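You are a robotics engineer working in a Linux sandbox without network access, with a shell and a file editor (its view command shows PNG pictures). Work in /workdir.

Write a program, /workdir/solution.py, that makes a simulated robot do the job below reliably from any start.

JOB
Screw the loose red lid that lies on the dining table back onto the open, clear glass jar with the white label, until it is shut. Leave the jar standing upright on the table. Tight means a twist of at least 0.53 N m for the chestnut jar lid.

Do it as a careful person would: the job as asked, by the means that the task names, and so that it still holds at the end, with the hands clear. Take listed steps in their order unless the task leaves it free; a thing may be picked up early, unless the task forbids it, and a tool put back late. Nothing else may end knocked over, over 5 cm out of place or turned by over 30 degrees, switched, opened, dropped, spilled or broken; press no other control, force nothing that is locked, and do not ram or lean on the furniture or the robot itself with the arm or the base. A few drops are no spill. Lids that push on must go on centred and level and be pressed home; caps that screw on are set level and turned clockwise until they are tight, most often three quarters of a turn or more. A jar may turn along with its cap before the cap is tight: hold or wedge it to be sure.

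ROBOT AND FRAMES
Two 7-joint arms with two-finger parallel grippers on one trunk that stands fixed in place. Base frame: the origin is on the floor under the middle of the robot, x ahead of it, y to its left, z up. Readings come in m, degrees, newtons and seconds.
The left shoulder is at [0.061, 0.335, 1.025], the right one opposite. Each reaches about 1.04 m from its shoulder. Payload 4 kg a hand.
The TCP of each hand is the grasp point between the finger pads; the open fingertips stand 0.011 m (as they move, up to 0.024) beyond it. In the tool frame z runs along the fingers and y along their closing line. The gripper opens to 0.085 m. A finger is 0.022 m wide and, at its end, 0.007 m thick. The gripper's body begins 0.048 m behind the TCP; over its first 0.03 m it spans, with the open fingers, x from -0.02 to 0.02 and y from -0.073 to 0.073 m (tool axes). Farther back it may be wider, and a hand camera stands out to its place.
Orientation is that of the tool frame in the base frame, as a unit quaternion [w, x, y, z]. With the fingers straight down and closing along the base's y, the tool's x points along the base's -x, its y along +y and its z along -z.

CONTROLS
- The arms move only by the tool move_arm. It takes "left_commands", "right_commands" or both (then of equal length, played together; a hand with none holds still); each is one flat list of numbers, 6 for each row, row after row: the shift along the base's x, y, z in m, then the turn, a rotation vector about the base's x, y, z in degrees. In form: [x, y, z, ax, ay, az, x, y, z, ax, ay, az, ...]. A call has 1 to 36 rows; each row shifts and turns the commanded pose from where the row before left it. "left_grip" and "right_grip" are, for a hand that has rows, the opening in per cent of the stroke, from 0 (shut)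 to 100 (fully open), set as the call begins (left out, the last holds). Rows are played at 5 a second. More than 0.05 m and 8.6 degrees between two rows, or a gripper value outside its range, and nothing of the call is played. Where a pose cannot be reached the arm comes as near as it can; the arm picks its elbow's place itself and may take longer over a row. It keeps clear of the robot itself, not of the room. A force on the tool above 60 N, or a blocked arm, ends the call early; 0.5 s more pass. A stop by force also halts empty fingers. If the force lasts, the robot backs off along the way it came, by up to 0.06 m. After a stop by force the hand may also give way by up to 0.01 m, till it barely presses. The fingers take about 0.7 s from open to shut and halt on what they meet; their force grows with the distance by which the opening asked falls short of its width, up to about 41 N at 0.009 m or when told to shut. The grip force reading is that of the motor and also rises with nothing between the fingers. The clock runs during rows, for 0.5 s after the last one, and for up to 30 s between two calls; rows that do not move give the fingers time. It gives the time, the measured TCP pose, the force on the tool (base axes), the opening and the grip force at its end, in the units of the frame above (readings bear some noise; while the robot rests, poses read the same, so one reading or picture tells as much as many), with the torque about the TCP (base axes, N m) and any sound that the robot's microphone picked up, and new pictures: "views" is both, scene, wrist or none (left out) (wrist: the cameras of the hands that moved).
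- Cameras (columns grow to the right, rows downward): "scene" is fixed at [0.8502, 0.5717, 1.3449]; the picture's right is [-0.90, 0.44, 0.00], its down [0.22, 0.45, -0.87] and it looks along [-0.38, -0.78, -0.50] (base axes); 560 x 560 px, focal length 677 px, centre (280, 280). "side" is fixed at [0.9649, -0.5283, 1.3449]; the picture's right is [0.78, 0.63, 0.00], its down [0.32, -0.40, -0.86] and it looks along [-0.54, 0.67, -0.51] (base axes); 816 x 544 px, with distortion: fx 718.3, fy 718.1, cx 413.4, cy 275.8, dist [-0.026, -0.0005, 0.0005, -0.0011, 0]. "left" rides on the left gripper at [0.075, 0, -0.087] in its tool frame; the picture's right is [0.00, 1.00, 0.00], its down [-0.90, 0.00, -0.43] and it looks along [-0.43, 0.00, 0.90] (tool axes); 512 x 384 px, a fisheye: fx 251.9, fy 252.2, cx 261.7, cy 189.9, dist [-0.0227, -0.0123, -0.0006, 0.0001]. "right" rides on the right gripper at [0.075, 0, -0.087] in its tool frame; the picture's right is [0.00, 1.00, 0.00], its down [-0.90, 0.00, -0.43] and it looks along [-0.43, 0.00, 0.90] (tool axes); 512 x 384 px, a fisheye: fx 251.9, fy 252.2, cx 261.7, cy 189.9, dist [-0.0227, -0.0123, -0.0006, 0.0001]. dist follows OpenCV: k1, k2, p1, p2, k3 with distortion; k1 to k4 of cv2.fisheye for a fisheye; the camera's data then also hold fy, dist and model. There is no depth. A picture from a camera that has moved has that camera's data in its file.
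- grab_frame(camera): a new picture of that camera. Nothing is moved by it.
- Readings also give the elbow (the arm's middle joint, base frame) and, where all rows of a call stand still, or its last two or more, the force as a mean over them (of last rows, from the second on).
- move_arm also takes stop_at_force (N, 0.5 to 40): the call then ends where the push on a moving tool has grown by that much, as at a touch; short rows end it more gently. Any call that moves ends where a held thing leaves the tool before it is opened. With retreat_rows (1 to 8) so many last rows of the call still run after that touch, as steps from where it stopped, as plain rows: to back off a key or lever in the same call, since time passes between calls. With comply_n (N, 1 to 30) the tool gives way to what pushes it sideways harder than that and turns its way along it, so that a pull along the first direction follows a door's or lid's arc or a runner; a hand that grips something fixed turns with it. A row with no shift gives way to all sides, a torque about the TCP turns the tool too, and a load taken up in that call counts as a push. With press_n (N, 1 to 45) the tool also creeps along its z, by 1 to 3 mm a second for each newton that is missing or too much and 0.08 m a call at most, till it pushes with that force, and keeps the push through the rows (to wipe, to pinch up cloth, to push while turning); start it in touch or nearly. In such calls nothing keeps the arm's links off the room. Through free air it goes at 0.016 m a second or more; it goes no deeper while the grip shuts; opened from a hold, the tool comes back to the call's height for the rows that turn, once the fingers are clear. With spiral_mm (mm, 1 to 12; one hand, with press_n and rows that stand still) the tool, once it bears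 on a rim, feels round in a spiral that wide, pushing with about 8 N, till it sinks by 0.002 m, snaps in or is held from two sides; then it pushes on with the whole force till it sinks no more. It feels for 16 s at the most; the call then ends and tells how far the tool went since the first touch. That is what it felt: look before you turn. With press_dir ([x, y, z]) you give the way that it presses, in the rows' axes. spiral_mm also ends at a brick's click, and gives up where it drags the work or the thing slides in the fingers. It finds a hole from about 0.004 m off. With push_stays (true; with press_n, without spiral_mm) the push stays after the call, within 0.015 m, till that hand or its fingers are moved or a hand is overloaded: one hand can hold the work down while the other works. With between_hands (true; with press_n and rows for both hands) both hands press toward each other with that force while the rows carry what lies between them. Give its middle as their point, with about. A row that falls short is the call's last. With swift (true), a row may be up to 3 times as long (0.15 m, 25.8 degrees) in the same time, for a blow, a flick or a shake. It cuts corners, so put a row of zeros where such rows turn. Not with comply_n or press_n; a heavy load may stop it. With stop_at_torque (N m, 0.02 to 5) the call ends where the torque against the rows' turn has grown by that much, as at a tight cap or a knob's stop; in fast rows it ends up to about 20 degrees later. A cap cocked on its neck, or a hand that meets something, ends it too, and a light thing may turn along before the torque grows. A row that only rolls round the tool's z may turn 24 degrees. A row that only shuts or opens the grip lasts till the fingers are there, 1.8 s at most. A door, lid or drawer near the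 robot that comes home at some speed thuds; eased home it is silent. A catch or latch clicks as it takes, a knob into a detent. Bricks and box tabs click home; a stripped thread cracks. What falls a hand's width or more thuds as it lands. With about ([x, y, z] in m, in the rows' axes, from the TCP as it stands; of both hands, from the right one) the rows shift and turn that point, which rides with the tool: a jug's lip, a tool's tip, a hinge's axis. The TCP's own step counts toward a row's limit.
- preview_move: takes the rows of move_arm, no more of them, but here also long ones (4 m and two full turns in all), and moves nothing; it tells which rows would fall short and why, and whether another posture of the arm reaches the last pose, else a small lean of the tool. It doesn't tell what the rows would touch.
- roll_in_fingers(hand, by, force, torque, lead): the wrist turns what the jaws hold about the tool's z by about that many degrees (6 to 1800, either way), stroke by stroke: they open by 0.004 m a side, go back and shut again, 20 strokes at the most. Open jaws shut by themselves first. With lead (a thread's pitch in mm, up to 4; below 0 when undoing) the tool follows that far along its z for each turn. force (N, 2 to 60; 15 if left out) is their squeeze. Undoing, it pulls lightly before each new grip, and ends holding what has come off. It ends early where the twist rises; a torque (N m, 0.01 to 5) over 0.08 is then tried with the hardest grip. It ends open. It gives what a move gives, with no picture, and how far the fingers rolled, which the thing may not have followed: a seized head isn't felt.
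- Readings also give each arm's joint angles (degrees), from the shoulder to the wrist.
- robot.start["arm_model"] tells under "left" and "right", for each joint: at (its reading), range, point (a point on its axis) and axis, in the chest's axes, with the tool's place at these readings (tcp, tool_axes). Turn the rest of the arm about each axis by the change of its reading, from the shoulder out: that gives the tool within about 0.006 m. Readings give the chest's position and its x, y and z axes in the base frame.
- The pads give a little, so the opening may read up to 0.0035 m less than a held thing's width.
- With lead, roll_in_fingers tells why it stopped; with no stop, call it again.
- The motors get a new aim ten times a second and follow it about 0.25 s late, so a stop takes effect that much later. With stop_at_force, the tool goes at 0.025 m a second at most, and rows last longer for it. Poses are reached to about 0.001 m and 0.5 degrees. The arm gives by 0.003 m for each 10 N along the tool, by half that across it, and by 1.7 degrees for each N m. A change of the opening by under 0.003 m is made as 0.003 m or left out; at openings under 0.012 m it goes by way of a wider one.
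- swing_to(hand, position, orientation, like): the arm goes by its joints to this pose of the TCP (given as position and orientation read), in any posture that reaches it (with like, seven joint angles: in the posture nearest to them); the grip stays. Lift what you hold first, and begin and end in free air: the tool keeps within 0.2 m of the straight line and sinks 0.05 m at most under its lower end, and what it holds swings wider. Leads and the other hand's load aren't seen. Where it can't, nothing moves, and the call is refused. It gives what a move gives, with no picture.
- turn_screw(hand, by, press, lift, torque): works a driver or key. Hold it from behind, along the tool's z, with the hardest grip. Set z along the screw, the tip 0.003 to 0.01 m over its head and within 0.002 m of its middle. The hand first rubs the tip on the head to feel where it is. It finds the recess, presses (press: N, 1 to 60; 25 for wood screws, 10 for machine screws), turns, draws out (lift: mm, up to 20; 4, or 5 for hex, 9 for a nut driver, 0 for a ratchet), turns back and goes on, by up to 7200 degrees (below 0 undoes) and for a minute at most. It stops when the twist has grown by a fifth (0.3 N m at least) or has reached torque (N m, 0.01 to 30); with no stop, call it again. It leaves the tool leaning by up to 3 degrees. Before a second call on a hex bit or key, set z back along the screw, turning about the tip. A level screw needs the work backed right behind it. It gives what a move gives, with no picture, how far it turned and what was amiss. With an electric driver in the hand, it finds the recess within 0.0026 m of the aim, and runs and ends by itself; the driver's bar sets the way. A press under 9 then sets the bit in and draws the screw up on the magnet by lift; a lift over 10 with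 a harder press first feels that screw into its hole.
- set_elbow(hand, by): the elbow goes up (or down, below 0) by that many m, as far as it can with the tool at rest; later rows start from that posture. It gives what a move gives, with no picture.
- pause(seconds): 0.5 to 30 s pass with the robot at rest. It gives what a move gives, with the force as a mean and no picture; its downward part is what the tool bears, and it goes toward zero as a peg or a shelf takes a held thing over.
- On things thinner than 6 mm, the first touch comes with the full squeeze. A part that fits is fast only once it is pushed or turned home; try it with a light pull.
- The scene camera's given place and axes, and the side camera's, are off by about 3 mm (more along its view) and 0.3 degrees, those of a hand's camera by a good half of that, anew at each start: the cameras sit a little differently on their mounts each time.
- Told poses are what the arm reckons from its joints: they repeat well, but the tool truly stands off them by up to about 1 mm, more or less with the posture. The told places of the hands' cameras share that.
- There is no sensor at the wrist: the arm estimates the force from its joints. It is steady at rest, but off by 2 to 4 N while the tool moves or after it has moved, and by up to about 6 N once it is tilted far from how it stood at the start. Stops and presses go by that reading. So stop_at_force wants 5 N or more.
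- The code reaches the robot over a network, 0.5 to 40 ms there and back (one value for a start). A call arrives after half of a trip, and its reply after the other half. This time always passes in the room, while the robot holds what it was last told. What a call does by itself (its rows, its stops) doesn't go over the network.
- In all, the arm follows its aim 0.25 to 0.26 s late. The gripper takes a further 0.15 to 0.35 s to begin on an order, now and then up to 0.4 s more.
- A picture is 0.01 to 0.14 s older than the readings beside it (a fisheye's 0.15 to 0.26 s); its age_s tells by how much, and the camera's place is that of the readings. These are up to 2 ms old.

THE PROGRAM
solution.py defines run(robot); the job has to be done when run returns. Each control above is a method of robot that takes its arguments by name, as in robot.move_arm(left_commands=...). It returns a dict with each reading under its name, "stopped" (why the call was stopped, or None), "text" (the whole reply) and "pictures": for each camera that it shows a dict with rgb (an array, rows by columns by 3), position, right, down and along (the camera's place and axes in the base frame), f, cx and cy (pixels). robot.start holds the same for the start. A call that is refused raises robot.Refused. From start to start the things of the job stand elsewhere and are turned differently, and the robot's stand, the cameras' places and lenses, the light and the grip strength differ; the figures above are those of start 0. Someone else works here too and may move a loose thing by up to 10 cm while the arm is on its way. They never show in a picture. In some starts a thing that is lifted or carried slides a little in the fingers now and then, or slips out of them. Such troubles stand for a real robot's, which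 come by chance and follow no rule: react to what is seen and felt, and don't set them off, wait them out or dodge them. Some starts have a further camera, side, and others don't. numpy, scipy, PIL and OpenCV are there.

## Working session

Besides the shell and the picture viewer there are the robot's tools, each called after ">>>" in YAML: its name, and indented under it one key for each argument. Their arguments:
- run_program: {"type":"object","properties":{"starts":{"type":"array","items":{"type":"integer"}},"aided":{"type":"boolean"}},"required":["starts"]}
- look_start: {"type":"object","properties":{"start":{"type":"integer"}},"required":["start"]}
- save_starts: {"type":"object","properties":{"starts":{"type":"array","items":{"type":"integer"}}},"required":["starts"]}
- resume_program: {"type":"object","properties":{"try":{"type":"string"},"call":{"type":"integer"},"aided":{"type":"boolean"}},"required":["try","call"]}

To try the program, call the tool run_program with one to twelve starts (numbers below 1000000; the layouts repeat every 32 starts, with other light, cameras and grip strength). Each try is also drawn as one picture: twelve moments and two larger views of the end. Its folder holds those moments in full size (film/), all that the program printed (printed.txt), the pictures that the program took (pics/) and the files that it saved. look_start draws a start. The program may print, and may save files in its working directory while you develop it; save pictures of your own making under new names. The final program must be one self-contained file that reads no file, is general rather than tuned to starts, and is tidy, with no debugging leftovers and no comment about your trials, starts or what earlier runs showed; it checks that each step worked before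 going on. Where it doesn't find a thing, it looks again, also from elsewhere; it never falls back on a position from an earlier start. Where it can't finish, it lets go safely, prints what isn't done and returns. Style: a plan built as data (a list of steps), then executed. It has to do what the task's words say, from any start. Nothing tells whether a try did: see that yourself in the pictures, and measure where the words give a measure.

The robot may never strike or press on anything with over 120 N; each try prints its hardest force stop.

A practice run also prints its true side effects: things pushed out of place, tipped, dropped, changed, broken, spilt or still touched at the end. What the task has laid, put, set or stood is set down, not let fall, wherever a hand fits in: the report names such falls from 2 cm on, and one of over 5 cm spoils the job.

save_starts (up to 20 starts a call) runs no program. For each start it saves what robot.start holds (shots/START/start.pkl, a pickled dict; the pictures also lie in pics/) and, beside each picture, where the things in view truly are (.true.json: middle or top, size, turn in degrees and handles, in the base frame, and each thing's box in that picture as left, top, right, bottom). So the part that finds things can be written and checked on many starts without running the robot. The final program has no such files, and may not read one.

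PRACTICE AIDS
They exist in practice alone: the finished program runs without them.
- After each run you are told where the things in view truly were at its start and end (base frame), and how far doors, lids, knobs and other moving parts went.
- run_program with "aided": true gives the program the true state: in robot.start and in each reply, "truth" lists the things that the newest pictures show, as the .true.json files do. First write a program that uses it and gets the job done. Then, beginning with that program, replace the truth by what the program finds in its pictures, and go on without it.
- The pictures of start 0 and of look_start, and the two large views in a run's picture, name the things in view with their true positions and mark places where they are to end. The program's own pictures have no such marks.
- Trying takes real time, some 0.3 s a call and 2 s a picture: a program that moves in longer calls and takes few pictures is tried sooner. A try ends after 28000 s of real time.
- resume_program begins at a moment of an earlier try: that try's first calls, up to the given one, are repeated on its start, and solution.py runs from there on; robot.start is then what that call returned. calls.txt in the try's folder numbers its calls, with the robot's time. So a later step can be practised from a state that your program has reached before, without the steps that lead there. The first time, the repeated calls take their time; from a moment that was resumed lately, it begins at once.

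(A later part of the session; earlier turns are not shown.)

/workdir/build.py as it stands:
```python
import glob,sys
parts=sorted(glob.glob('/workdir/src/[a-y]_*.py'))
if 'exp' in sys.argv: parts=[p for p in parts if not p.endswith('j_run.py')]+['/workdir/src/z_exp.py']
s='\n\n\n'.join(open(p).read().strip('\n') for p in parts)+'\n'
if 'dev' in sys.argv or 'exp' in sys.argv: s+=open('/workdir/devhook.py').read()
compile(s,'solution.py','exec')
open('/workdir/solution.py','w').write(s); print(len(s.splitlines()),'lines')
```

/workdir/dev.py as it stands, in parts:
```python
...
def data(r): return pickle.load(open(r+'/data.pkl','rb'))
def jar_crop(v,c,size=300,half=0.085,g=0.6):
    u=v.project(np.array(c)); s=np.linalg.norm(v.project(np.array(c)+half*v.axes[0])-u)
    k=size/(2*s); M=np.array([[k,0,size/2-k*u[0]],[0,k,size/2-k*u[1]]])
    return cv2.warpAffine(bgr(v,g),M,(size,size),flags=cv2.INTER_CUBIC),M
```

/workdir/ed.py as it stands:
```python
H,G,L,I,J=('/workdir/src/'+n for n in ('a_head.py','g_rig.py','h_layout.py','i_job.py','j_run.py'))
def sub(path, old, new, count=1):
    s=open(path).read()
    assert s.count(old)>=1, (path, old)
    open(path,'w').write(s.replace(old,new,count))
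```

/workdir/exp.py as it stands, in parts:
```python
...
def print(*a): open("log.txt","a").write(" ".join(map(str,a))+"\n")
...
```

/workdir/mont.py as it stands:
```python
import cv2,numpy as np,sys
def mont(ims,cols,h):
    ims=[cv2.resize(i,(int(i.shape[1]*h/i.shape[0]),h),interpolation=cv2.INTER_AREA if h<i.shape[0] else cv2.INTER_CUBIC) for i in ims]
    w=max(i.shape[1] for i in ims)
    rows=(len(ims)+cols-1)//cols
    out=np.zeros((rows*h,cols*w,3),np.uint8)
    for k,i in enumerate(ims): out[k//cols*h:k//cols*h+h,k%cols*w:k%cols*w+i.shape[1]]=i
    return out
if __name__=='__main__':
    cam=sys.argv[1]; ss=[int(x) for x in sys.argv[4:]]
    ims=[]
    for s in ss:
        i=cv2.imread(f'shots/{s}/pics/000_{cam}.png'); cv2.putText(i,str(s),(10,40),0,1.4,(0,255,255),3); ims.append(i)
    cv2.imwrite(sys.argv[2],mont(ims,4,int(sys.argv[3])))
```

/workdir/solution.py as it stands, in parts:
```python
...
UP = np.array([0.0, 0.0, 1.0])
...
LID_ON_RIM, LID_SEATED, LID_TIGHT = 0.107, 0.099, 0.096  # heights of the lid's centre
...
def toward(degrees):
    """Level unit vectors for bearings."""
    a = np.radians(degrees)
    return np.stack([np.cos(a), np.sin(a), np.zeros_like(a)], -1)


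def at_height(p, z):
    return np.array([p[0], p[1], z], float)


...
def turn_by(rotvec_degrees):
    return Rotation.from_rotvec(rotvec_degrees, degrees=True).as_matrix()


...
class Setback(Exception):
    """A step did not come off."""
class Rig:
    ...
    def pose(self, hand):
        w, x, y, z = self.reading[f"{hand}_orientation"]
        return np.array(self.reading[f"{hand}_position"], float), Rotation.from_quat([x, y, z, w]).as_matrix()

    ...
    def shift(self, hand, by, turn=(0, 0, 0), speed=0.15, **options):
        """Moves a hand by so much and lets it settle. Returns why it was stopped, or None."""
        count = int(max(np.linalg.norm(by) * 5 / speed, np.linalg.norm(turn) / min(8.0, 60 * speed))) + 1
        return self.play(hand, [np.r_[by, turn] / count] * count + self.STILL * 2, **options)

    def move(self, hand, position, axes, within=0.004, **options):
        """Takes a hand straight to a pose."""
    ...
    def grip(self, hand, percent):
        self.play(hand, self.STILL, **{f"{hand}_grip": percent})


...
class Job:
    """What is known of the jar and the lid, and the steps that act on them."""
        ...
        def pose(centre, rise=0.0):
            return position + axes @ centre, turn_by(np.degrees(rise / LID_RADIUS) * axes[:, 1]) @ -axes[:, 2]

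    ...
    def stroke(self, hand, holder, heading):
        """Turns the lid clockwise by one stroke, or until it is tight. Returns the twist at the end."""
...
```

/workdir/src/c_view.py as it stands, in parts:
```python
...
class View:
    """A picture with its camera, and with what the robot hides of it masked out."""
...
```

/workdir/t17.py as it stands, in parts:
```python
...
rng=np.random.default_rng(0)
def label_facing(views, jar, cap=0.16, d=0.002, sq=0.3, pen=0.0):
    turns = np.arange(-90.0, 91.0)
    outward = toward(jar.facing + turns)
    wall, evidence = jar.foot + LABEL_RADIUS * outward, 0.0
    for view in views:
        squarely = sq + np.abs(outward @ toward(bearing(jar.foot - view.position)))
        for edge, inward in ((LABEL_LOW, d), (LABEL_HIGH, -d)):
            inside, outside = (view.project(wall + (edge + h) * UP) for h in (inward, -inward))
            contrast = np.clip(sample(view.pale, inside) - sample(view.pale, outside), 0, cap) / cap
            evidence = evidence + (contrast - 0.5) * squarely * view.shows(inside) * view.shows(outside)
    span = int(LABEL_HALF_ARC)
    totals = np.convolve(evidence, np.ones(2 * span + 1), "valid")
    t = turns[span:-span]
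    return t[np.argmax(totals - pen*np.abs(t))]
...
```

```bash
cd /workdir && cp solution.py solution_safe021.py && sed -e 's/def label_facing(/def label_facing_old(/' -e '/^for kw in/,$d' t17.py > t17b.py && python3 t17b.py
cat > faults.py <<'E'

# ---- injected faults (dev only)
_F = dict(done=False)
_line_up, _sits, _measure = Job.line_up, Job.sits, Job.measure_jar
def _f_line_up(self, hand, heading, height):
    if not _F['done']:
        if FAULT == 'drop_way':
            _F['done'] = True; self.rig.shift(hand, 0.25 * at_height(self.axis - self.rig.pose(hand)[0], 0)); self.rig.grip(hand, 100); self.rig.grip(hand, 0)
        if FAULT.startswith('drop_at'):
            _F['done'] = True; _line_up(self, hand, heading, height); self.rig.shift(hand, float(FAULT[7:]) * 1e-3 * toward(heading + 20)); self.rig.grip(hand, 100); self.rig.grip(hand, 0)
        if FAULT.startswith('offset'):
            _F['done'] = True; self.axis = self.axis + float(FAULT[6:]) * 1e-3 * toward(heading + 50)
        if FAULT.startswith('tilt') and height < LID_ON_RIM + 0.01:
            _line_up(self, hand, heading, height); p, a = self.rig.pose(hand)
            self.rig.move(hand, p, turn_by(float(FAULT[4:]) * a[:, 1]) @ a); return
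    return _line_up(self, hand, heading, height)
def _f_sits(self, hand):
    r = _sits(self, hand)
    if FAULT.startswith('tilt') and not _F['done']:
        _F['done'] = True; self.rig.shift(hand, np.zeros(3), -40 * UP, speed=0.08, stop_at_torque=0.8); return True
    return r
Job.line_up, Job.sits = _f_line_up, _f_sits
_screw = Job.screw
def _f_screw(self, hand, holder, heading):
    if FAULT == 'undo' and not _F['done']:
        _F['done'] = True; self.stroke(hand, holder, heading); self.stroke(hand, holder, heading); self.askew = True; raise Setback('injected')
    return _screw(self, hand, holder, heading)
Job.screw = _f_screw
E
python3 - <<'E'
s=open('/workdir/build.py').read()
s=s.replace("compile(s,","for a in sys.argv:\n    if a.startswith('fault='): s+='FAULT = %r\\n'%a[6:]+open('/workdir/faults.py').read()\ncompile(s,")
open('/workdir/build.py','w').write(s)
E
python3 build.py dev fault=drop_way
```

```text
262 refit [ 1.1257  2.8125  3.6072  5.7317 17.4765]
1308 lines
```

>>> run_program:
  starts: [26,29,30,1003]
  aided: true

```text
start 26: the program ran to its end; ended at 360 s after 238 calls; force stops 0; side effects: none; picture: runs/022_start26/film.png
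truly, at the start (base frame, m): chestnut jar middle [0.854, -0.193, 0.8], turned 48.0 degrees; chestnut jar lid middle [0.672, 0.036, 0.757], turned -45.0 degrees
truly, at the end (base frame, m): chestnut jar middle [0.855, -0.195, 0.8], turned 48.0 degrees; chestnut jar lid middle [0.855, -0.195, 0.846], turned 55.0 degrees; cartridge lock lever middle [0.816, 0.218, 0.808], slid to 0.0 (shut 0.0, open 0.024)
truly, parts that move: cartridge lock lever slides from 0 (shut) to 24 (open) mm: 0 at the start, 0 to 0 on the way, 0 at the end; table stove knob turns from 0 (shut) to 140 (open) degrees: 0 at the start, 0 to 0 on the way, 0 at the end; cartridge cover turns from 0 (shut) to 110 (open) degrees: -0 at the start, -0 to -0 on the way, -0 at the end
Setback - set the lid on the jar: the lid is not in the fingers as it should be
Setback - hold the jar: the jar is no longer where it stood
Done: the lid is tight and the jar stands in its place.

start 29: the program ran to its end; ended at 292 s after 190 calls; force stops 0; side effects: none; picture: runs/022_start29/film.png
truly, at the start (base frame, m): chestnut jar middle [0.824, 0.044, 0.8], turned -93.0 degrees; chestnut jar lid middle [0.707, 0.071, 0.757], turned -45.0 degrees
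truly, at the end (base frame, m): chestnut jar middle [0.823, 0.045, 0.8], turned -87.0 degrees; chestnut jar lid middle [0.823, 0.045, 0.846], turned 59.0 degrees
truly, parts that move: cartridge lock lever slides from 0 (shut) to 24 (open) mm: 0 at the start, 0 to 0 on the way, 0 at the end; table stove knob turns from 0 (shut) to 140 (open) degrees: 0 at the start, 0 to 0 on the way, 0 at the end; cartridge cover turns from 0 (shut) to 110 (open) degrees: -0 at the start, -0 to -0 on the way, -0 at the end
Setback - set the lid on the jar: the lid is not in the fingers as it should be
Done: the lid is tight and the jar stands in its place.

start 30: the program ran to its end; ended at 670 s after 441 calls; force stops 0; side effects: nut jar/cap tipped; picture: runs/022_start30/film.png
truly, at the start (base frame, m): chestnut jar middle [0.616, -0.35, 0.8], turned -64.0 degrees; chestnut jar lid middle [0.55, 0.05, 0.757], turned -90.0 degrees; cartridge lock lever middle [0.781, 0.077, 0.808], slid to 0.0 (shut 0.0, open 0.024); table stove knob middle [0.786, 0.01, 0.798], turned to 0.0 degrees (shut 0.0, open 140.0); side dish middle [0.74, -0.13, 0.762], turned -90.0 degrees; soup bowl middle [0.76, -0.44, 0.781], turned -90.0 degrees; noodle pot middle [0.93, 0.177, 0.902], turned -90.0 degrees
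truly, at the end (base frame, m): chestnut jar middle [0.546, -0.389, 0.8], turned -54.0 degrees; chestnut jar lid middle [0.643, -0.437, 0.757], turned -4.0 degrees; soup bowl middle [0.778, -0.454, 0.781], turned -87.0 degrees; brass bowl middle [0.77, -0.28, 0.778], turned -90.0 degrees; side dish middle [0.74, -0.13, 0.762], turned -90.0 degrees; lid middle [0.89, -0.27, 0.893], turned -90.0 degrees
truly, parts that move: cartridge lock lever slides from 0 (shut) to 24 (open) mm: 0 at the start, 0 to 0 on the way, 0 at the end; table stove knob turns from 0 (shut) to 140 (open) degrees: 0 at the start, 0 to 0 on the way, 0 at the end; cartridge cover turns from 0 (shut) to 110 (open) degrees: -0 at the start, -0 to -0 on the way, -0 at the end
Setback - hold the jar: the jar is no longer where it stood
Setback - set the lid on the jar: the lid is not in the fingers as it should be
Setback - set the lid on the jar: the lid is not in the fingers as it should be
Setback - set the lid on the jar: the lid would not go onto the neck
Setback - set the lid on the jar: the lid would not go onto the neck
Setback - set the lid on the jar: the lid is not in the fingers as it should be
Setback - set the lid on the jar: the lid is not in the fingers as it should be
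Setback - put the lid aside: the right hand fell short of its aim
Not done: the lid is not screwed tight.

start 1003: the program ran to its end; ended at 199 s after 159 calls; force stops 0; side effects: nut jar/cap tipped; picture: runs/022_start1003/film.png
truly, at the start (base frame, m): chestnut jar middle [0.492, -0.528, 0.8], turned 141.0 degrees; chestnut jar lid middle [0.5, -0.4, 0.757], turned -90.0 degrees; cartridge lock lever middle [0.731, -0.373, 0.808], slid to 0.0 (shut 0.0, open 0.024); noodle pot middle [0.88, -0.273, 0.902], turned -90.0 degrees; side dish middle [0.69, -0.58, 0.762], turned -90.0 degrees; table stove knob middle [0.735, -0.44, 0.798], turned to 0.0 degrees (shut 0.0, open 140.0)
truly, at the end (base frame, m): chestnut jar middle [0.493, -0.528, 0.8], turned 141.0 degrees; chestnut jar lid middle [0.567, -0.515, 0.757], turned -49.0 degrees; side dish middle [0.69, -0.58, 0.762], turned -90.0 degrees; table stove knob middle [0.735, -0.44, 0.798], turned to 0.0 degrees (shut 0.0, open 140.0); cartridge lock lever middle [0.731, -0.373, 0.808], slid to 0.0 (shut 0.0, open 0.024); brass bowl middle [0.72, -0.73, 0.778], turned -90.0 degrees
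truly, parts that move: cartridge lock lever slides from 0 (shut) to 24 (open) mm: 0 at the start, 0 to 0 on the way, 0 at the end; table stove knob turns from 0 (shut) to 140 (open) degrees: 0 at the start, 0 to 0 on the way, 0 at the end; cartridge cover turns from 0 (shut) to 110 (open) degrees: -0 at the start, -0 to -0 on the way, -0 at the end
Setback - set the lid on the jar: the lid is not in the fingers as it should be
Setback - there is no place where both hands can work on the jar
Setback - there is no place where both hands can work on the jar
Setback - there is no place where both hands can work on the jar
Setback - there is no place where both hands can work on the jar
Setback - there is no place where both hands can work on the jar
Setback - there is no place where both hands can work on the jar
Setback - there is no place where both hands can work on the jar
Not done: the lid is not screwed tight.
```

```bash
cd /workdir && cat > t18.py <<'E'
exec(open('dev.py').read())
row=[]
for r in ('022_start30','022_start1003'):
    D=data('runs/'+r)
    S=[d for d in D if d['tag'] in('check_lid','survey','check_held_lid') and d['truth'].get('chestnut jar lid',{}).get('tilt',0)>90]
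    print(r,len(S),[(d['n'],d['tag'],d['cam']) for d in S[:9]])
    for d in S[:8 if r.endswith('30') else 4]:
        v=View(d['cam'],d['pic'],d['balls']); c=np.array(d['truth']['chestnut jar lid']['centre'])
        row.append(jar_crop(v,c,300,0.055,g=0.8)[0])
while len(row)%4: row.append(0*row[0])
cv2.imwrite('/tmp/a.png',np.vstack([np.hstack(row[i:i+4]) for i in range(0,len(row),4)]))
E
python3 t18.py; grep -B6 -m1 '!!' runs/022_start30/log.txt | cut -c1-220;  grep -B5  '!! check_jar' runs/022_start26/log.txt | cut -c1-220
```

```text
022_start30 78 [(91, 'check_held_lid', 'right'), (105, 'survey', 'scene'), (106, 'survey', 'right'), (107, 'survey', 'left'), (108, 'survey', 'side'), (111, 'check_lid', 'right'), (113, 'check_lid', 'right'), (121, 'check_lid', 'right'), (136, 'check_lid', 'right')]
022_start1003 29 [(52, 'check_held_lid', 'right'), (66, 'survey', 'scene'), (67, 'survey', 'right'), (68, 'survey', 'left'), (69, 'survey', 'side'), (80, 'survey', 'scene'), (81, 'survey', 'right'), (82, 'survey', 'left'), (83, 'survey', 'side')]
= check_jar 0.0024025798461234276 jar [ 0.6171 -0.3481  0.7499] 117 lid [ 0.6558 -0.2002  0.7557] axis 
  #34 t62.3 move_   d[ 42.8 -49.6 -11.7  -0.4   0.   -0. ] n7 l p[ 0.5712 -0.2906  0.8097] hd-51.0 pt9.8 rl-0.2 F[ 1.4 -1.3 -0.6] T[-0.54  0.   -0.06] w0.0853   jar [0.533, -0.392, 0.8] y-59 t0 | jar lid [0.656, -0.199, 
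  #35 t62.3 grab_ {'camera': 'left'}    jar [0.533, -0.392, 0.8] y-59 t0 | jar lid [0.656, -0.199, 0.757] y-90 t0
  #36 t62.3 grab_ {'camera': 'scene'}    jar [0.533, -0.392, 0.8] y-59 t0 | jar lid [0.656, -0.199, 0.757] y-90 t0
  #37 t62.3 grab_ {'camera': 'right'}    jar [0.533, -0.392, 0.8] y-59 t0 | jar lid [0.656, -0.199, 0.757] y-90 t0
  #38 t62.3 grab_ {'camera': 'side'}    jar [0.533, -0.392, 0.8] y-59 t0 | jar lid [0.656, -0.199, 0.757] y-90 t0
!! check_jar the jar is no longer where it stood
  #95 t153.5 move_   d[  -0.1   -0.4 -118.8   12.5  -21.6    0.1] n7 r p[ 0.5371 -0.0578  0.8206] hd30.1 pt10.1 rl0.1 F[ 0.3 -2.6 -2.1] T[ 0.23 -0.15  0.47] w0.0852   jar [0.615, 0.046, 0.8] y66 t0 | jar lid [0.699, 0.11
  #96 t153.5 grab_ {'camera': 'right'}    jar [0.615, 0.046, 0.8] y66 t0 | jar lid [0.699, 0.114, 0.757] y-47 t0
  #97 t153.5 grab_ {'camera': 'scene'}    jar [0.615, 0.046, 0.8] y66 t0 | jar lid [0.699, 0.114, 0.757] y-47 t0
  #98 t153.5 grab_ {'camera': 'left'}    jar [0.615, 0.046, 0.8] y66 t0 | jar lid [0.699, 0.114, 0.757] y-47 t0
  #99 t153.5 grab_ {'camera': 'side'}    jar [0.615, 0.046, 0.8] y66 t0 | jar lid [0.699, 0.114, 0.757] y-47 t0
!! check_jar the jar is no longer where it stood
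```

View /tmp/a.png

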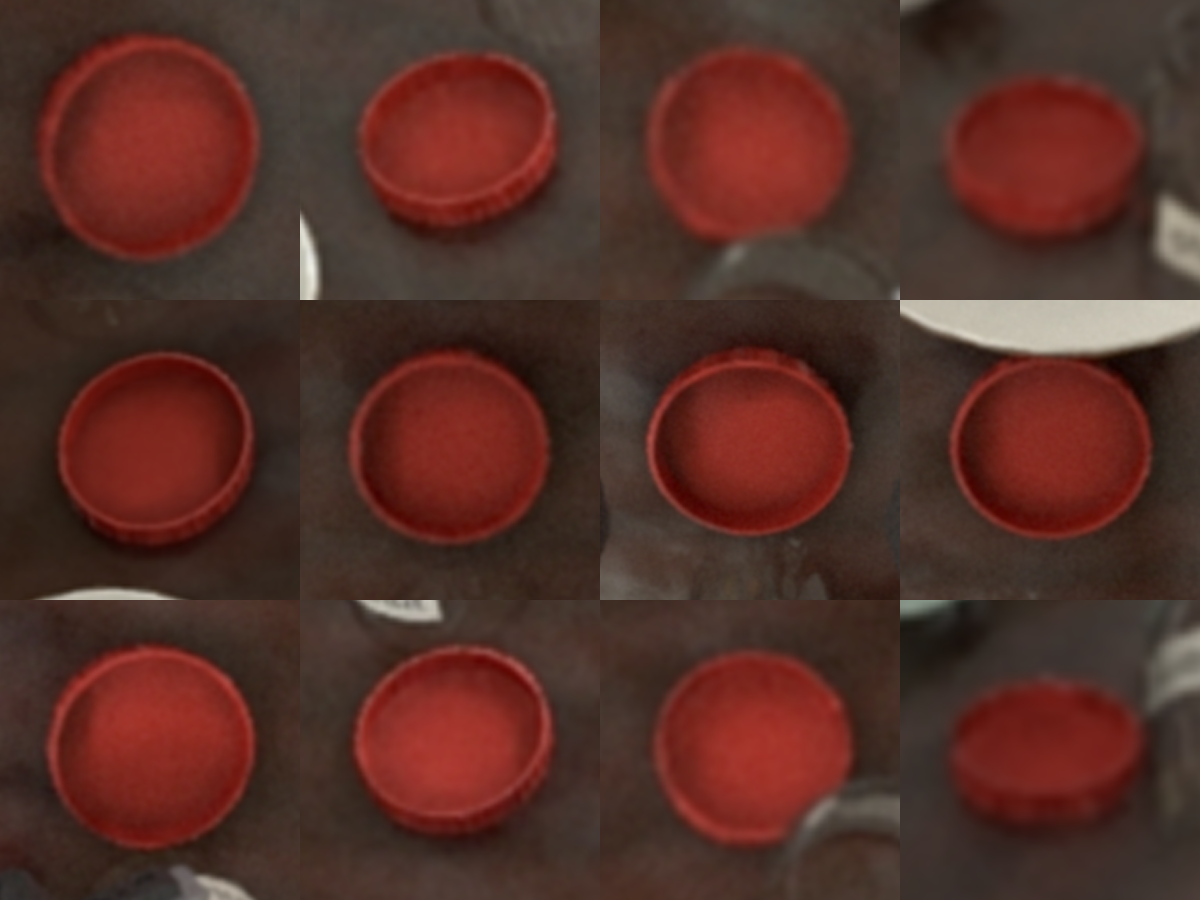

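```bash
cd /workdir; ls; wc -l src/*
```

```text
build.py
dev.py
devhook.py
ed.py
exp.py
explib.py
faults.py
lib.py
m2.py
mont.py
pics
runs
shots
sm.py
solution.py
solution_safe021.py
src
src_bak015
src_bak020
start0
summ.py
t1.py
t10.py
t11.py
t12.py
t13.py
t14.py
t15.py
t16.py
t17.py
t17b.py
t18.py
t2.py
t3.py
t4.py
t5.py
t6.py
t7.py
t8.py
t9.py
tw.py
view
   37 src/a_head.py
  118 src/b_geom.py
  110 src/c_view.py
   61 src/d_lid.py
  127 src/e_jar.py
   49 src/f_map.py
   93 src/g_rig.py
  151 src/h_layout.py
  410 src/i_job.py
   56 src/j_run.py
   24 src/z_exp.py
 1236 total
```

```bash
cd /workdir; cat src/a_head.py src/b_geom.py src/c_view.py src/d_lid.py
```

```text
"""Screws the loose red lid back onto the open glass jar.

One hand holds the jar from the side, the other turns the lid from above. Where the turning hand
cannot reach the jar, the jar is carried to a clear spot on the table and afterwards put back.
"""
from contextlib import suppress
from dataclasses import dataclass

import cv2
import numpy as np
from scipy import ndimage
from scipy.spatial.distance import cdist
from scipy.spatial.transform import Rotation

HANDS = ("left", "right")
UP = np.array([0.0, 0.0, 1.0])

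# The things (m, degrees); heights on the jar count from its foot.
LID_RADIUS, LID_HEIGHT = 0.0345, 0.0143
JAR_RADIUS = 0.036
LABEL_RADIUS, LABEL_LOW, LABEL_HIGH, LABEL_HALF_ARC = 0.0362, 0.0295, 0.0545, 51.5
FACINGS = np.arange(0.0, 360.0, 15.0)
TABLE_HEIGHTS = (0.62, 0.92)
AREA_LOW, AREA_HIGH = (0.25, -0.8), (1.15, 0.8)
LID_ON_RIM, LID_SEATED, LID_TIGHT = 0.107, 0.099, 0.096  # heights of the lid's centre

# The hands.
OPEN, FINGER_HALF_WIDTH = 0.085, 0.011
FINGERTIPS, OPEN_FINGERTIPS = 0.0167, 0.011  # how far the tips stand beyond the TCP, holding and open
STANDOFF, CLOSE_BY = 0.14, 0.075  # how far back from its grasp a hand looks at the jar
HOVER, CARRY_HEIGHT, OVERHEAD = 0.025, 0.012, 0.19
LEANS = (0.0, 10.0, 20.0, 30.0, 40.0)
CAMERA_OUT = 0.075
STROKE, LEAD, TIGHT = 80.0, 0.004, 1.0  # degrees a stroke, m a turn, N m aimed for
SWERVES = (0.0, 0.0, 0.0, 20.0, -20.0, 10.0, -10.0, 30.0)  # for each attempt, how far to one side the jar is approached


# ---------------------------------------------------------------- geometry

def unit(v):
    v = np.asarray(v, float)
    return v / np.maximum(np.linalg.norm(v, axis=-1, keepdims=True), 1e-12)


def wrap(degrees):
    return (degrees + 180.0) % 360.0 - 180.0


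def bearing(v):
    return float(np.degrees(np.arctan2(v[1], v[0])))


def toward(degrees):
    """Level unit vectors for bearings."""
    a = np.radians(degrees)
    return np.stack([np.cos(a), np.sin(a), np.zeros_like(a)], -1)


def at_height(p, z):
    return np.array([p[0], p[1], z], float)


def apart(a, b):
    """Distance between two places, seen from above."""
    return float(np.hypot(a[0] - b[0], a[1] - b[1]))


def turn_by(rotvec_degrees):
    return Rotation.from_rotvec(rotvec_degrees, degrees=True).as_matrix()


def turn_between(a, b):
    """Rotation vector (degrees) that takes the axes a to the axes b."""
    return Rotation.from_matrix(b @ a.T).as_rotvec(degrees=True)


def tool_axes(heading, pitch):
    """Fingers along the heading and pitched down, closing line level, camera on the upper side."""
    z = toward(heading) * np.cos(np.radians(pitch)) - UP * np.sin(np.radians(pitch))
    y = toward(heading - 90.0)
    return np.column_stack([np.cross(y, z), y, z])


def ring(centre, radius, axis=UP, count=72):
    u = unit(np.cross(axis, [0.0, 1.0, 0.0] if abs(axis[1]) < 0.9 else [1.0, 0.0, 0.0]))
    a = np.linspace(0, 2 * np.pi, count, endpoint=False)[:, None]
    return centre + radius * (np.cos(a) * u + np.sin(a) * np.cross(axis, u))


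class ArmModel:
    """Forward and inverse kinematics of one arm, from the model that the robot tells."""

    def __init__(self, start, hand):
        model = start["arm_model"][hand]
        chest, origin = np.array(start["chest axes"]).T, np.array(start["chest position"])
        self.at, self.range = np.array(model["at"]), np.array(model["range"])
        self.points = np.array(model["point"]) @ chest.T + origin
        self.axes = unit(np.array(model["axis"]) @ chest.T)
        self.tcp = chest @ model["tcp"] + origin
        self.tool = chest @ np.array(model["tool_axes"]).T
        self.shoulder = self.points[1]

    def forward(self, joints):
        """TCP, tool axes, and a point on and the direction of each joint's axis."""
        turn, shift, points, axes = np.eye(3), np.zeros(3), [], []
        for p, a, angle in zip(self.points, self.axes, np.radians(np.asarray(joints) - self.at)):
            points.append(turn @ p + shift)
            axes.append(turn @ a)
            step = cv2.Rodrigues(a * angle)[0]
            shift, turn = turn @ (p - step @ p) + shift, turn @ step
        return turn @ self.tcp + shift, turn @ self.tool, np.array(points), np.array(axes)

    def solve(self, position, axes):
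        """Joint angles with the elbow up that reach the pose well inside their ranges, or None."""
        wrist = position - np.linalg.norm(self.tcp - self.points[5]) * axes[:, 2]
        out = bearing(wrist - self.shoulder)
        pitch = np.degrees(np.arcsin(np.clip(-axes[2, 2], -1, 1)))
        joints = np.array([out * self.axes[0, 2], 50.0, 0.0, 85.0, 0.0, pitch - 45.0, 0.0])
        tool = self.forward(joints)
        joints[6] = np.clip(turn_between(tool[1], axes) @ tool[3][6], -150, 150)
        low, high = self.range[:, 0] + 6, self.range[:, 1] - 6
        low[3] = 22.0
        for _ in range(40):
            tcp, now, points, lines = self.forward(joints)
            miss = np.r_[position - tcp, 0.3 * np.radians(turn_between(now, axes))]
            if np.linalg.norm(miss) < 5e-4:
                return joints
            jacobian = np.vstack([np.cross(lines, tcp - points).T, 0.3 * lines.T]) * [1, 1, 0.4, 1, 1, 1, 1]
            step = np.degrees(jacobian.T @ np.linalg.solve(jacobian @ jacobian.T + 1e-4 * np.eye(6), miss))
            step[2] *= 0.4
            joints = np.clip(joints + step * min(1.0, 20.0 / np.abs(step).max()), low, high)
        return None


def hand_balls(position, axes, width):
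    """The gripper and its camera as balls: rows of x, y, z and radius."""
    out, reach = width / 2 + 0.004, 0.024 - 0.013 * (width / 0.085) ** 3
    balls = [(0, 0, -0.075, 0.036), (0, 0, -0.11, 0.047), (0, 0, -0.15, 0.047),
             (0.080, 0, -0.100, 0.022), (0.055, 0, -0.115, 0.022)]
    for side in (-1, 1):
        balls += [(x, side * out, reach - z, 0.008) for x in (-0.005, 0.005) for z in (0.006, 0.018, 0.030)]
        balls += [(0, side * (out + 0.008), reach - 0.044, 0.016), (0, side * (out + 0.010), -0.050, 0.020),
                  (0, side * 0.050, -0.072, 0.022), (0, side * 0.028, -0.062, 0.020)]
    balls = np.array(balls, float)
    return np.column_stack([position + balls[:, :3] @ axes.T, balls[:, 3]])


def arm_balls(model, joints):
    """The links of an arm as balls."""
    tcp, axes, points, _ = model.forward(joints)
    chain = np.vstack([points, tcp - 0.15 * axes[:, 2]])
    centres = np.vstack([np.linspace(a, b, 6) for a, b in zip(chain, chain[1:])])
    return np.column_stack([centres, np.full(len(centres), 0.052)])


# ---------------------------------------------------------------- pictures

def sample(image, pixels):
    """Bilinear values of an image at pixels of any shape (..., 2)."""
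    flat = pixels.reshape(-1, 2).astype(np.float32)
    grid = np.resize(flat, (-(-len(flat) // 1024), 1024, 2))
    values = cv2.remap(image, grid, None, cv2.INTER_LINEAR, borderValue=0)
    return values.reshape(-1, *image.shape[2:])[:len(flat)].reshape(*pixels.shape[:-1], *image.shape[2:])


class View:
    """A picture with its camera, and with what the robot hides of it masked out."""

    def __init__(self, name, picture, balls):
        self.name = name
        self.position = np.array(picture["position"], float)
        self.axes = unit(np.array([picture["right"], picture["down"], picture["along"]]))
        self.focal = np.array([picture["f"], picture.get("fy", picture["f"])], float)
        self.middle = np.array([picture["cx"], picture["cy"]], float)
        self.lens = np.array(picture.get("dist", np.zeros(5)), float)
        self.fisheye = picture.get("model") == "fisheye"
        self.rgb = cv2.GaussianBlur(np.asarray(picture["rgb"], np.float32), (0, 0), 0.7)
        r, g, b = np.moveaxis(self.rgb, 2, 0)
        self.red = np.minimum((r - g - 0.6 * np.abs(g - b)) / (r + 60), 0.4)
        self.ruddy = (r - g) / 125
        self.pale = np.log((g + b) / 2 + 20)
        self.open = self._unhidden(balls)

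    def project(self, points):
        x, y, z = np.moveaxis((np.asarray(points) - self.position) @ self.axes.T, -1, 0)
        k = self.lens
        if self.fisheye:
            r = np.hypot(x, y) + 1e-9
            a = np.arctan2(r, z)
            a2 = np.minimum(a * a, 2.5)
            scale = a * (1 + a2 * (k[0] + a2 * (k[1] + a2 * (k[2] + a2 * k[3])))) / r
            u, v = x * scale, y * scale
        else:
            z = np.maximum(z, 1e-3)
            u, v = x / z, y / z
            r2 = np.minimum(u * u + v * v, 1.5)
            scale = 1 + r2 * (k[0] + r2 * (k[1] + r2 * k[4]))
            u, v = (u * scale + 2 * k[2] * u * v + k[3] * (r2 + 2 * u * u),
                    v * scale + 2 * k[3] * u * v + k[2] * (r2 + 2 * v * v))
        return np.stack([u, v], -1) * self.focal + self.middle

    def rays(self, pixels):
        flat = ((np.asarray(pixels, float) - self.middle) / self.focal).reshape(-1, 1, 2)
        undistort = cv2.fisheye.undistortPoints if self.fisheye else cv2.undistortPoints
        flat = undistort(flat, np.eye(3), self.lens).reshape(-1, 2)
        return unit(np.column_stack([flat, np.ones(len(flat))]) @ self.axes)

    def shows(self, pixels):
        return sample(self.open, pixels) > 0.99

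    def _unhidden(self, balls):
        rows, columns = self.red.shape
        mask = np.ones((rows, columns), np.float32)
        if self.fisheye:
            v, u = np.mgrid[:rows, :columns]
            mask[np.hypot(u - self.middle[0], v - self.middle[1]) > 1.0 * self.focal[0]] = 0
        for *centre, radius in balls:
            sight = np.array(centre) - self.position
            distance = np.linalg.norm(sight)
            if distance > 1.1 * radius and sight @ self.axes[2] > (0.1 if self.fisheye else 0.6) * distance:
                outline = ring(centre, radius / np.sqrt(1 - (radius / distance) ** 2), sight / distance, 16)
                cv2.fillPoly(mask, [np.clip(self.project(outline), -4000, 4000).astype(np.int32)], 0)
        mask[[0, -1], :] = mask[:, [0, -1]] = 0
        return mask


def fit_outline(views, points, outline, channel, guess, reaches):
    """Fits a thing's outline to where a channel of the pictures falls off.

    points(parameters) gives points on the thing, outline(view, parameters) those that form its outline
    in a view, with their pixels and outward normals. Returns the parameters, how many outline points
    then lie on an edge, and their share of those in sight.
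    """
    guess, hits, visible = np.array(guess, float), 0, 0
    for reach in reaches:
        rows, misses, weights, visible = [], [], [], 0
        nudged = [points(guess + 1e-4 * e) for e in np.eye(len(guess))]
        offsets = np.arange(-reach - 1, reach + 1.1, 0.25)
        for view in views:
            shown, pixels, normals = outline(view, guess)
            if len(shown) == 0:
                continue
            values = sample(getattr(view, channel), pixels[:, None] + offsets[:, None] * normals[:, None])
            drop = values[:, :-8] - values[:, 8:]
            strength = drop.max(1)
            near = np.abs(np.arange(drop.shape[1]) - drop.argmax(1)[:, None]) < 8
            peak = np.clip(drop - 0.7 * strength[:, None], 1e-9, None) * near
            miss = peak @ offsets[4:-4] / peak.sum(1)
            clear = view.shows(pixels + miss[:, None] * normals) & view.shows(pixels)
            good = clear & (strength > 0.08)
            visible += clear.sum()
            rows += list(np.column_stack([np.sum((view.project(n[shown]) - pixels) * normals, 1) / 1e-4 for n in nudged])[good])
            misses += list(miss[good])
            weights += list(np.minimum(strength[good], 0.32) / 0.32)
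        if len(misses) < 15:
            return guess, 0, 0.0
        rows, misses, step = np.array(rows), np.array(misses), np.zeros(len(guess))
        for scale in (reach, reach / 2, reach / 3, reach / 3):
            w = weights / (1 + ((misses - rows @ step) / scale) ** 2) ** 2
            step = np.linalg.solve(rows.T @ (rows * w[:, None]) + 1e4 * np.eye(len(guess)), rows.T @ (w * misses))
        guess += step
        hits = int(np.sum(np.abs(misses - rows @ step) < 1.5))
    return guess, hits, hits / max(visible, 30)


# ---------------------------------------------------------------- finding the lid

def lid_edges(centre, axis):
    """Points on the lid's upper and lower edge."""
    return np.vstack([ring(centre + side * LID_HEIGHT / 2 * axis, LID_RADIUS, axis) for side in (1, -1)])


def lid_outline(view, centre, axis):
    """Which edge points form the outline in a view, with their pixels and outward normals."""
    pixels = view.project(lid_edges(centre, axis))
    hull = cv2.convexHull(pixels.astype(np.float32), returnPoints=False).ravel()
    pixels = pixels[hull]
    along = unit(np.roll(pixels, -1, 0) - pixels) + unit(pixels - np.roll(pixels, 1, 0))
    normals = unit(along[:, ::-1] * [1, -1])
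    return hull, pixels, normals * np.sign(np.sum(normals * (pixels - pixels.mean(0))))


def fit_lid(views, pose, guess, reach=16):
    """Fits the lid's outline to the edge of the red; pose(parameters) gives its centre and axis.

    The rough fit goes by hue, which shade leaves alone; the fine one by a channel that blurs evenly.
    """
    model = lambda p: lid_edges(*pose(p)), lambda view, p: lid_outline(view, *pose(p))
    rough = fit_outline(views, *model, "red", guess, (reach, reach / 2, 4))[0]
    return fit_outline(views, *model, "ruddy", rough, (2.5, 2.5))


def redness(views, centre):
    """How many views' worth of red a lid lying there would cover, less what would contradict it."""
    total = 0.0
    for view in views:
        inside = view.project(np.vstack([ring(centre, r * LID_RADIUS, count=16) for r in (0.3, 0.6, 0.85)]))
        around = view.project(ring(centre, 1.7 * LID_RADIUS, count=48))
        red = [np.mean((sample(view.red, p) > 0.27) & view.shows(p)) for p in (inside, around)]
        total += 1.5 * red[0] - red[1] - 0.5 * view.shows(inside).mean()
    return total


def find_lid(views, height=None):
    """The centre of the lid as it lies level at that height, or None. Without a height, that is found too."""
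    guesses = []
    for view in views:
        mask = cv2.morphologyEx(((view.red > 0.3) * view.open).astype(np.uint8), cv2.MORPH_OPEN, np.ones((3, 3)))
        count, _, stats, middles = cv2.connectedComponentsWithStats(mask)
        for k in np.argsort(-stats[1:, cv2.CC_STAT_AREA])[:6] + 1:
            ray = view.rays([middles[k]])[0]
            heights = np.arange(*TABLE_HEIGHTS, 0.01) if height is None else [height]
            if stats[k, cv2.CC_STAT_AREA] > 40 and ray[2] < -0.1:
                places = [view.position + ray * (z - view.position[2]) / ray[2] for z in heights]
                guesses.append(max(((redness(views, p), p) for p in places), key=lambda g: g[0]))
    for _, place in sorted(guesses, key=lambda g: -g[0])[:4]:
        if height is None:
            centre, _, share = fit_lid(views, lambda p: (p, UP), place, 12)
        else:
            centre, _, share = fit_lid(views, lambda p: (at_height(p, place[2]), UP), place[:2])
            centre = at_height(centre, place[2])
        if share > 0.5 and redness(views, centre) > 0.6:
            return centre
    return None
```

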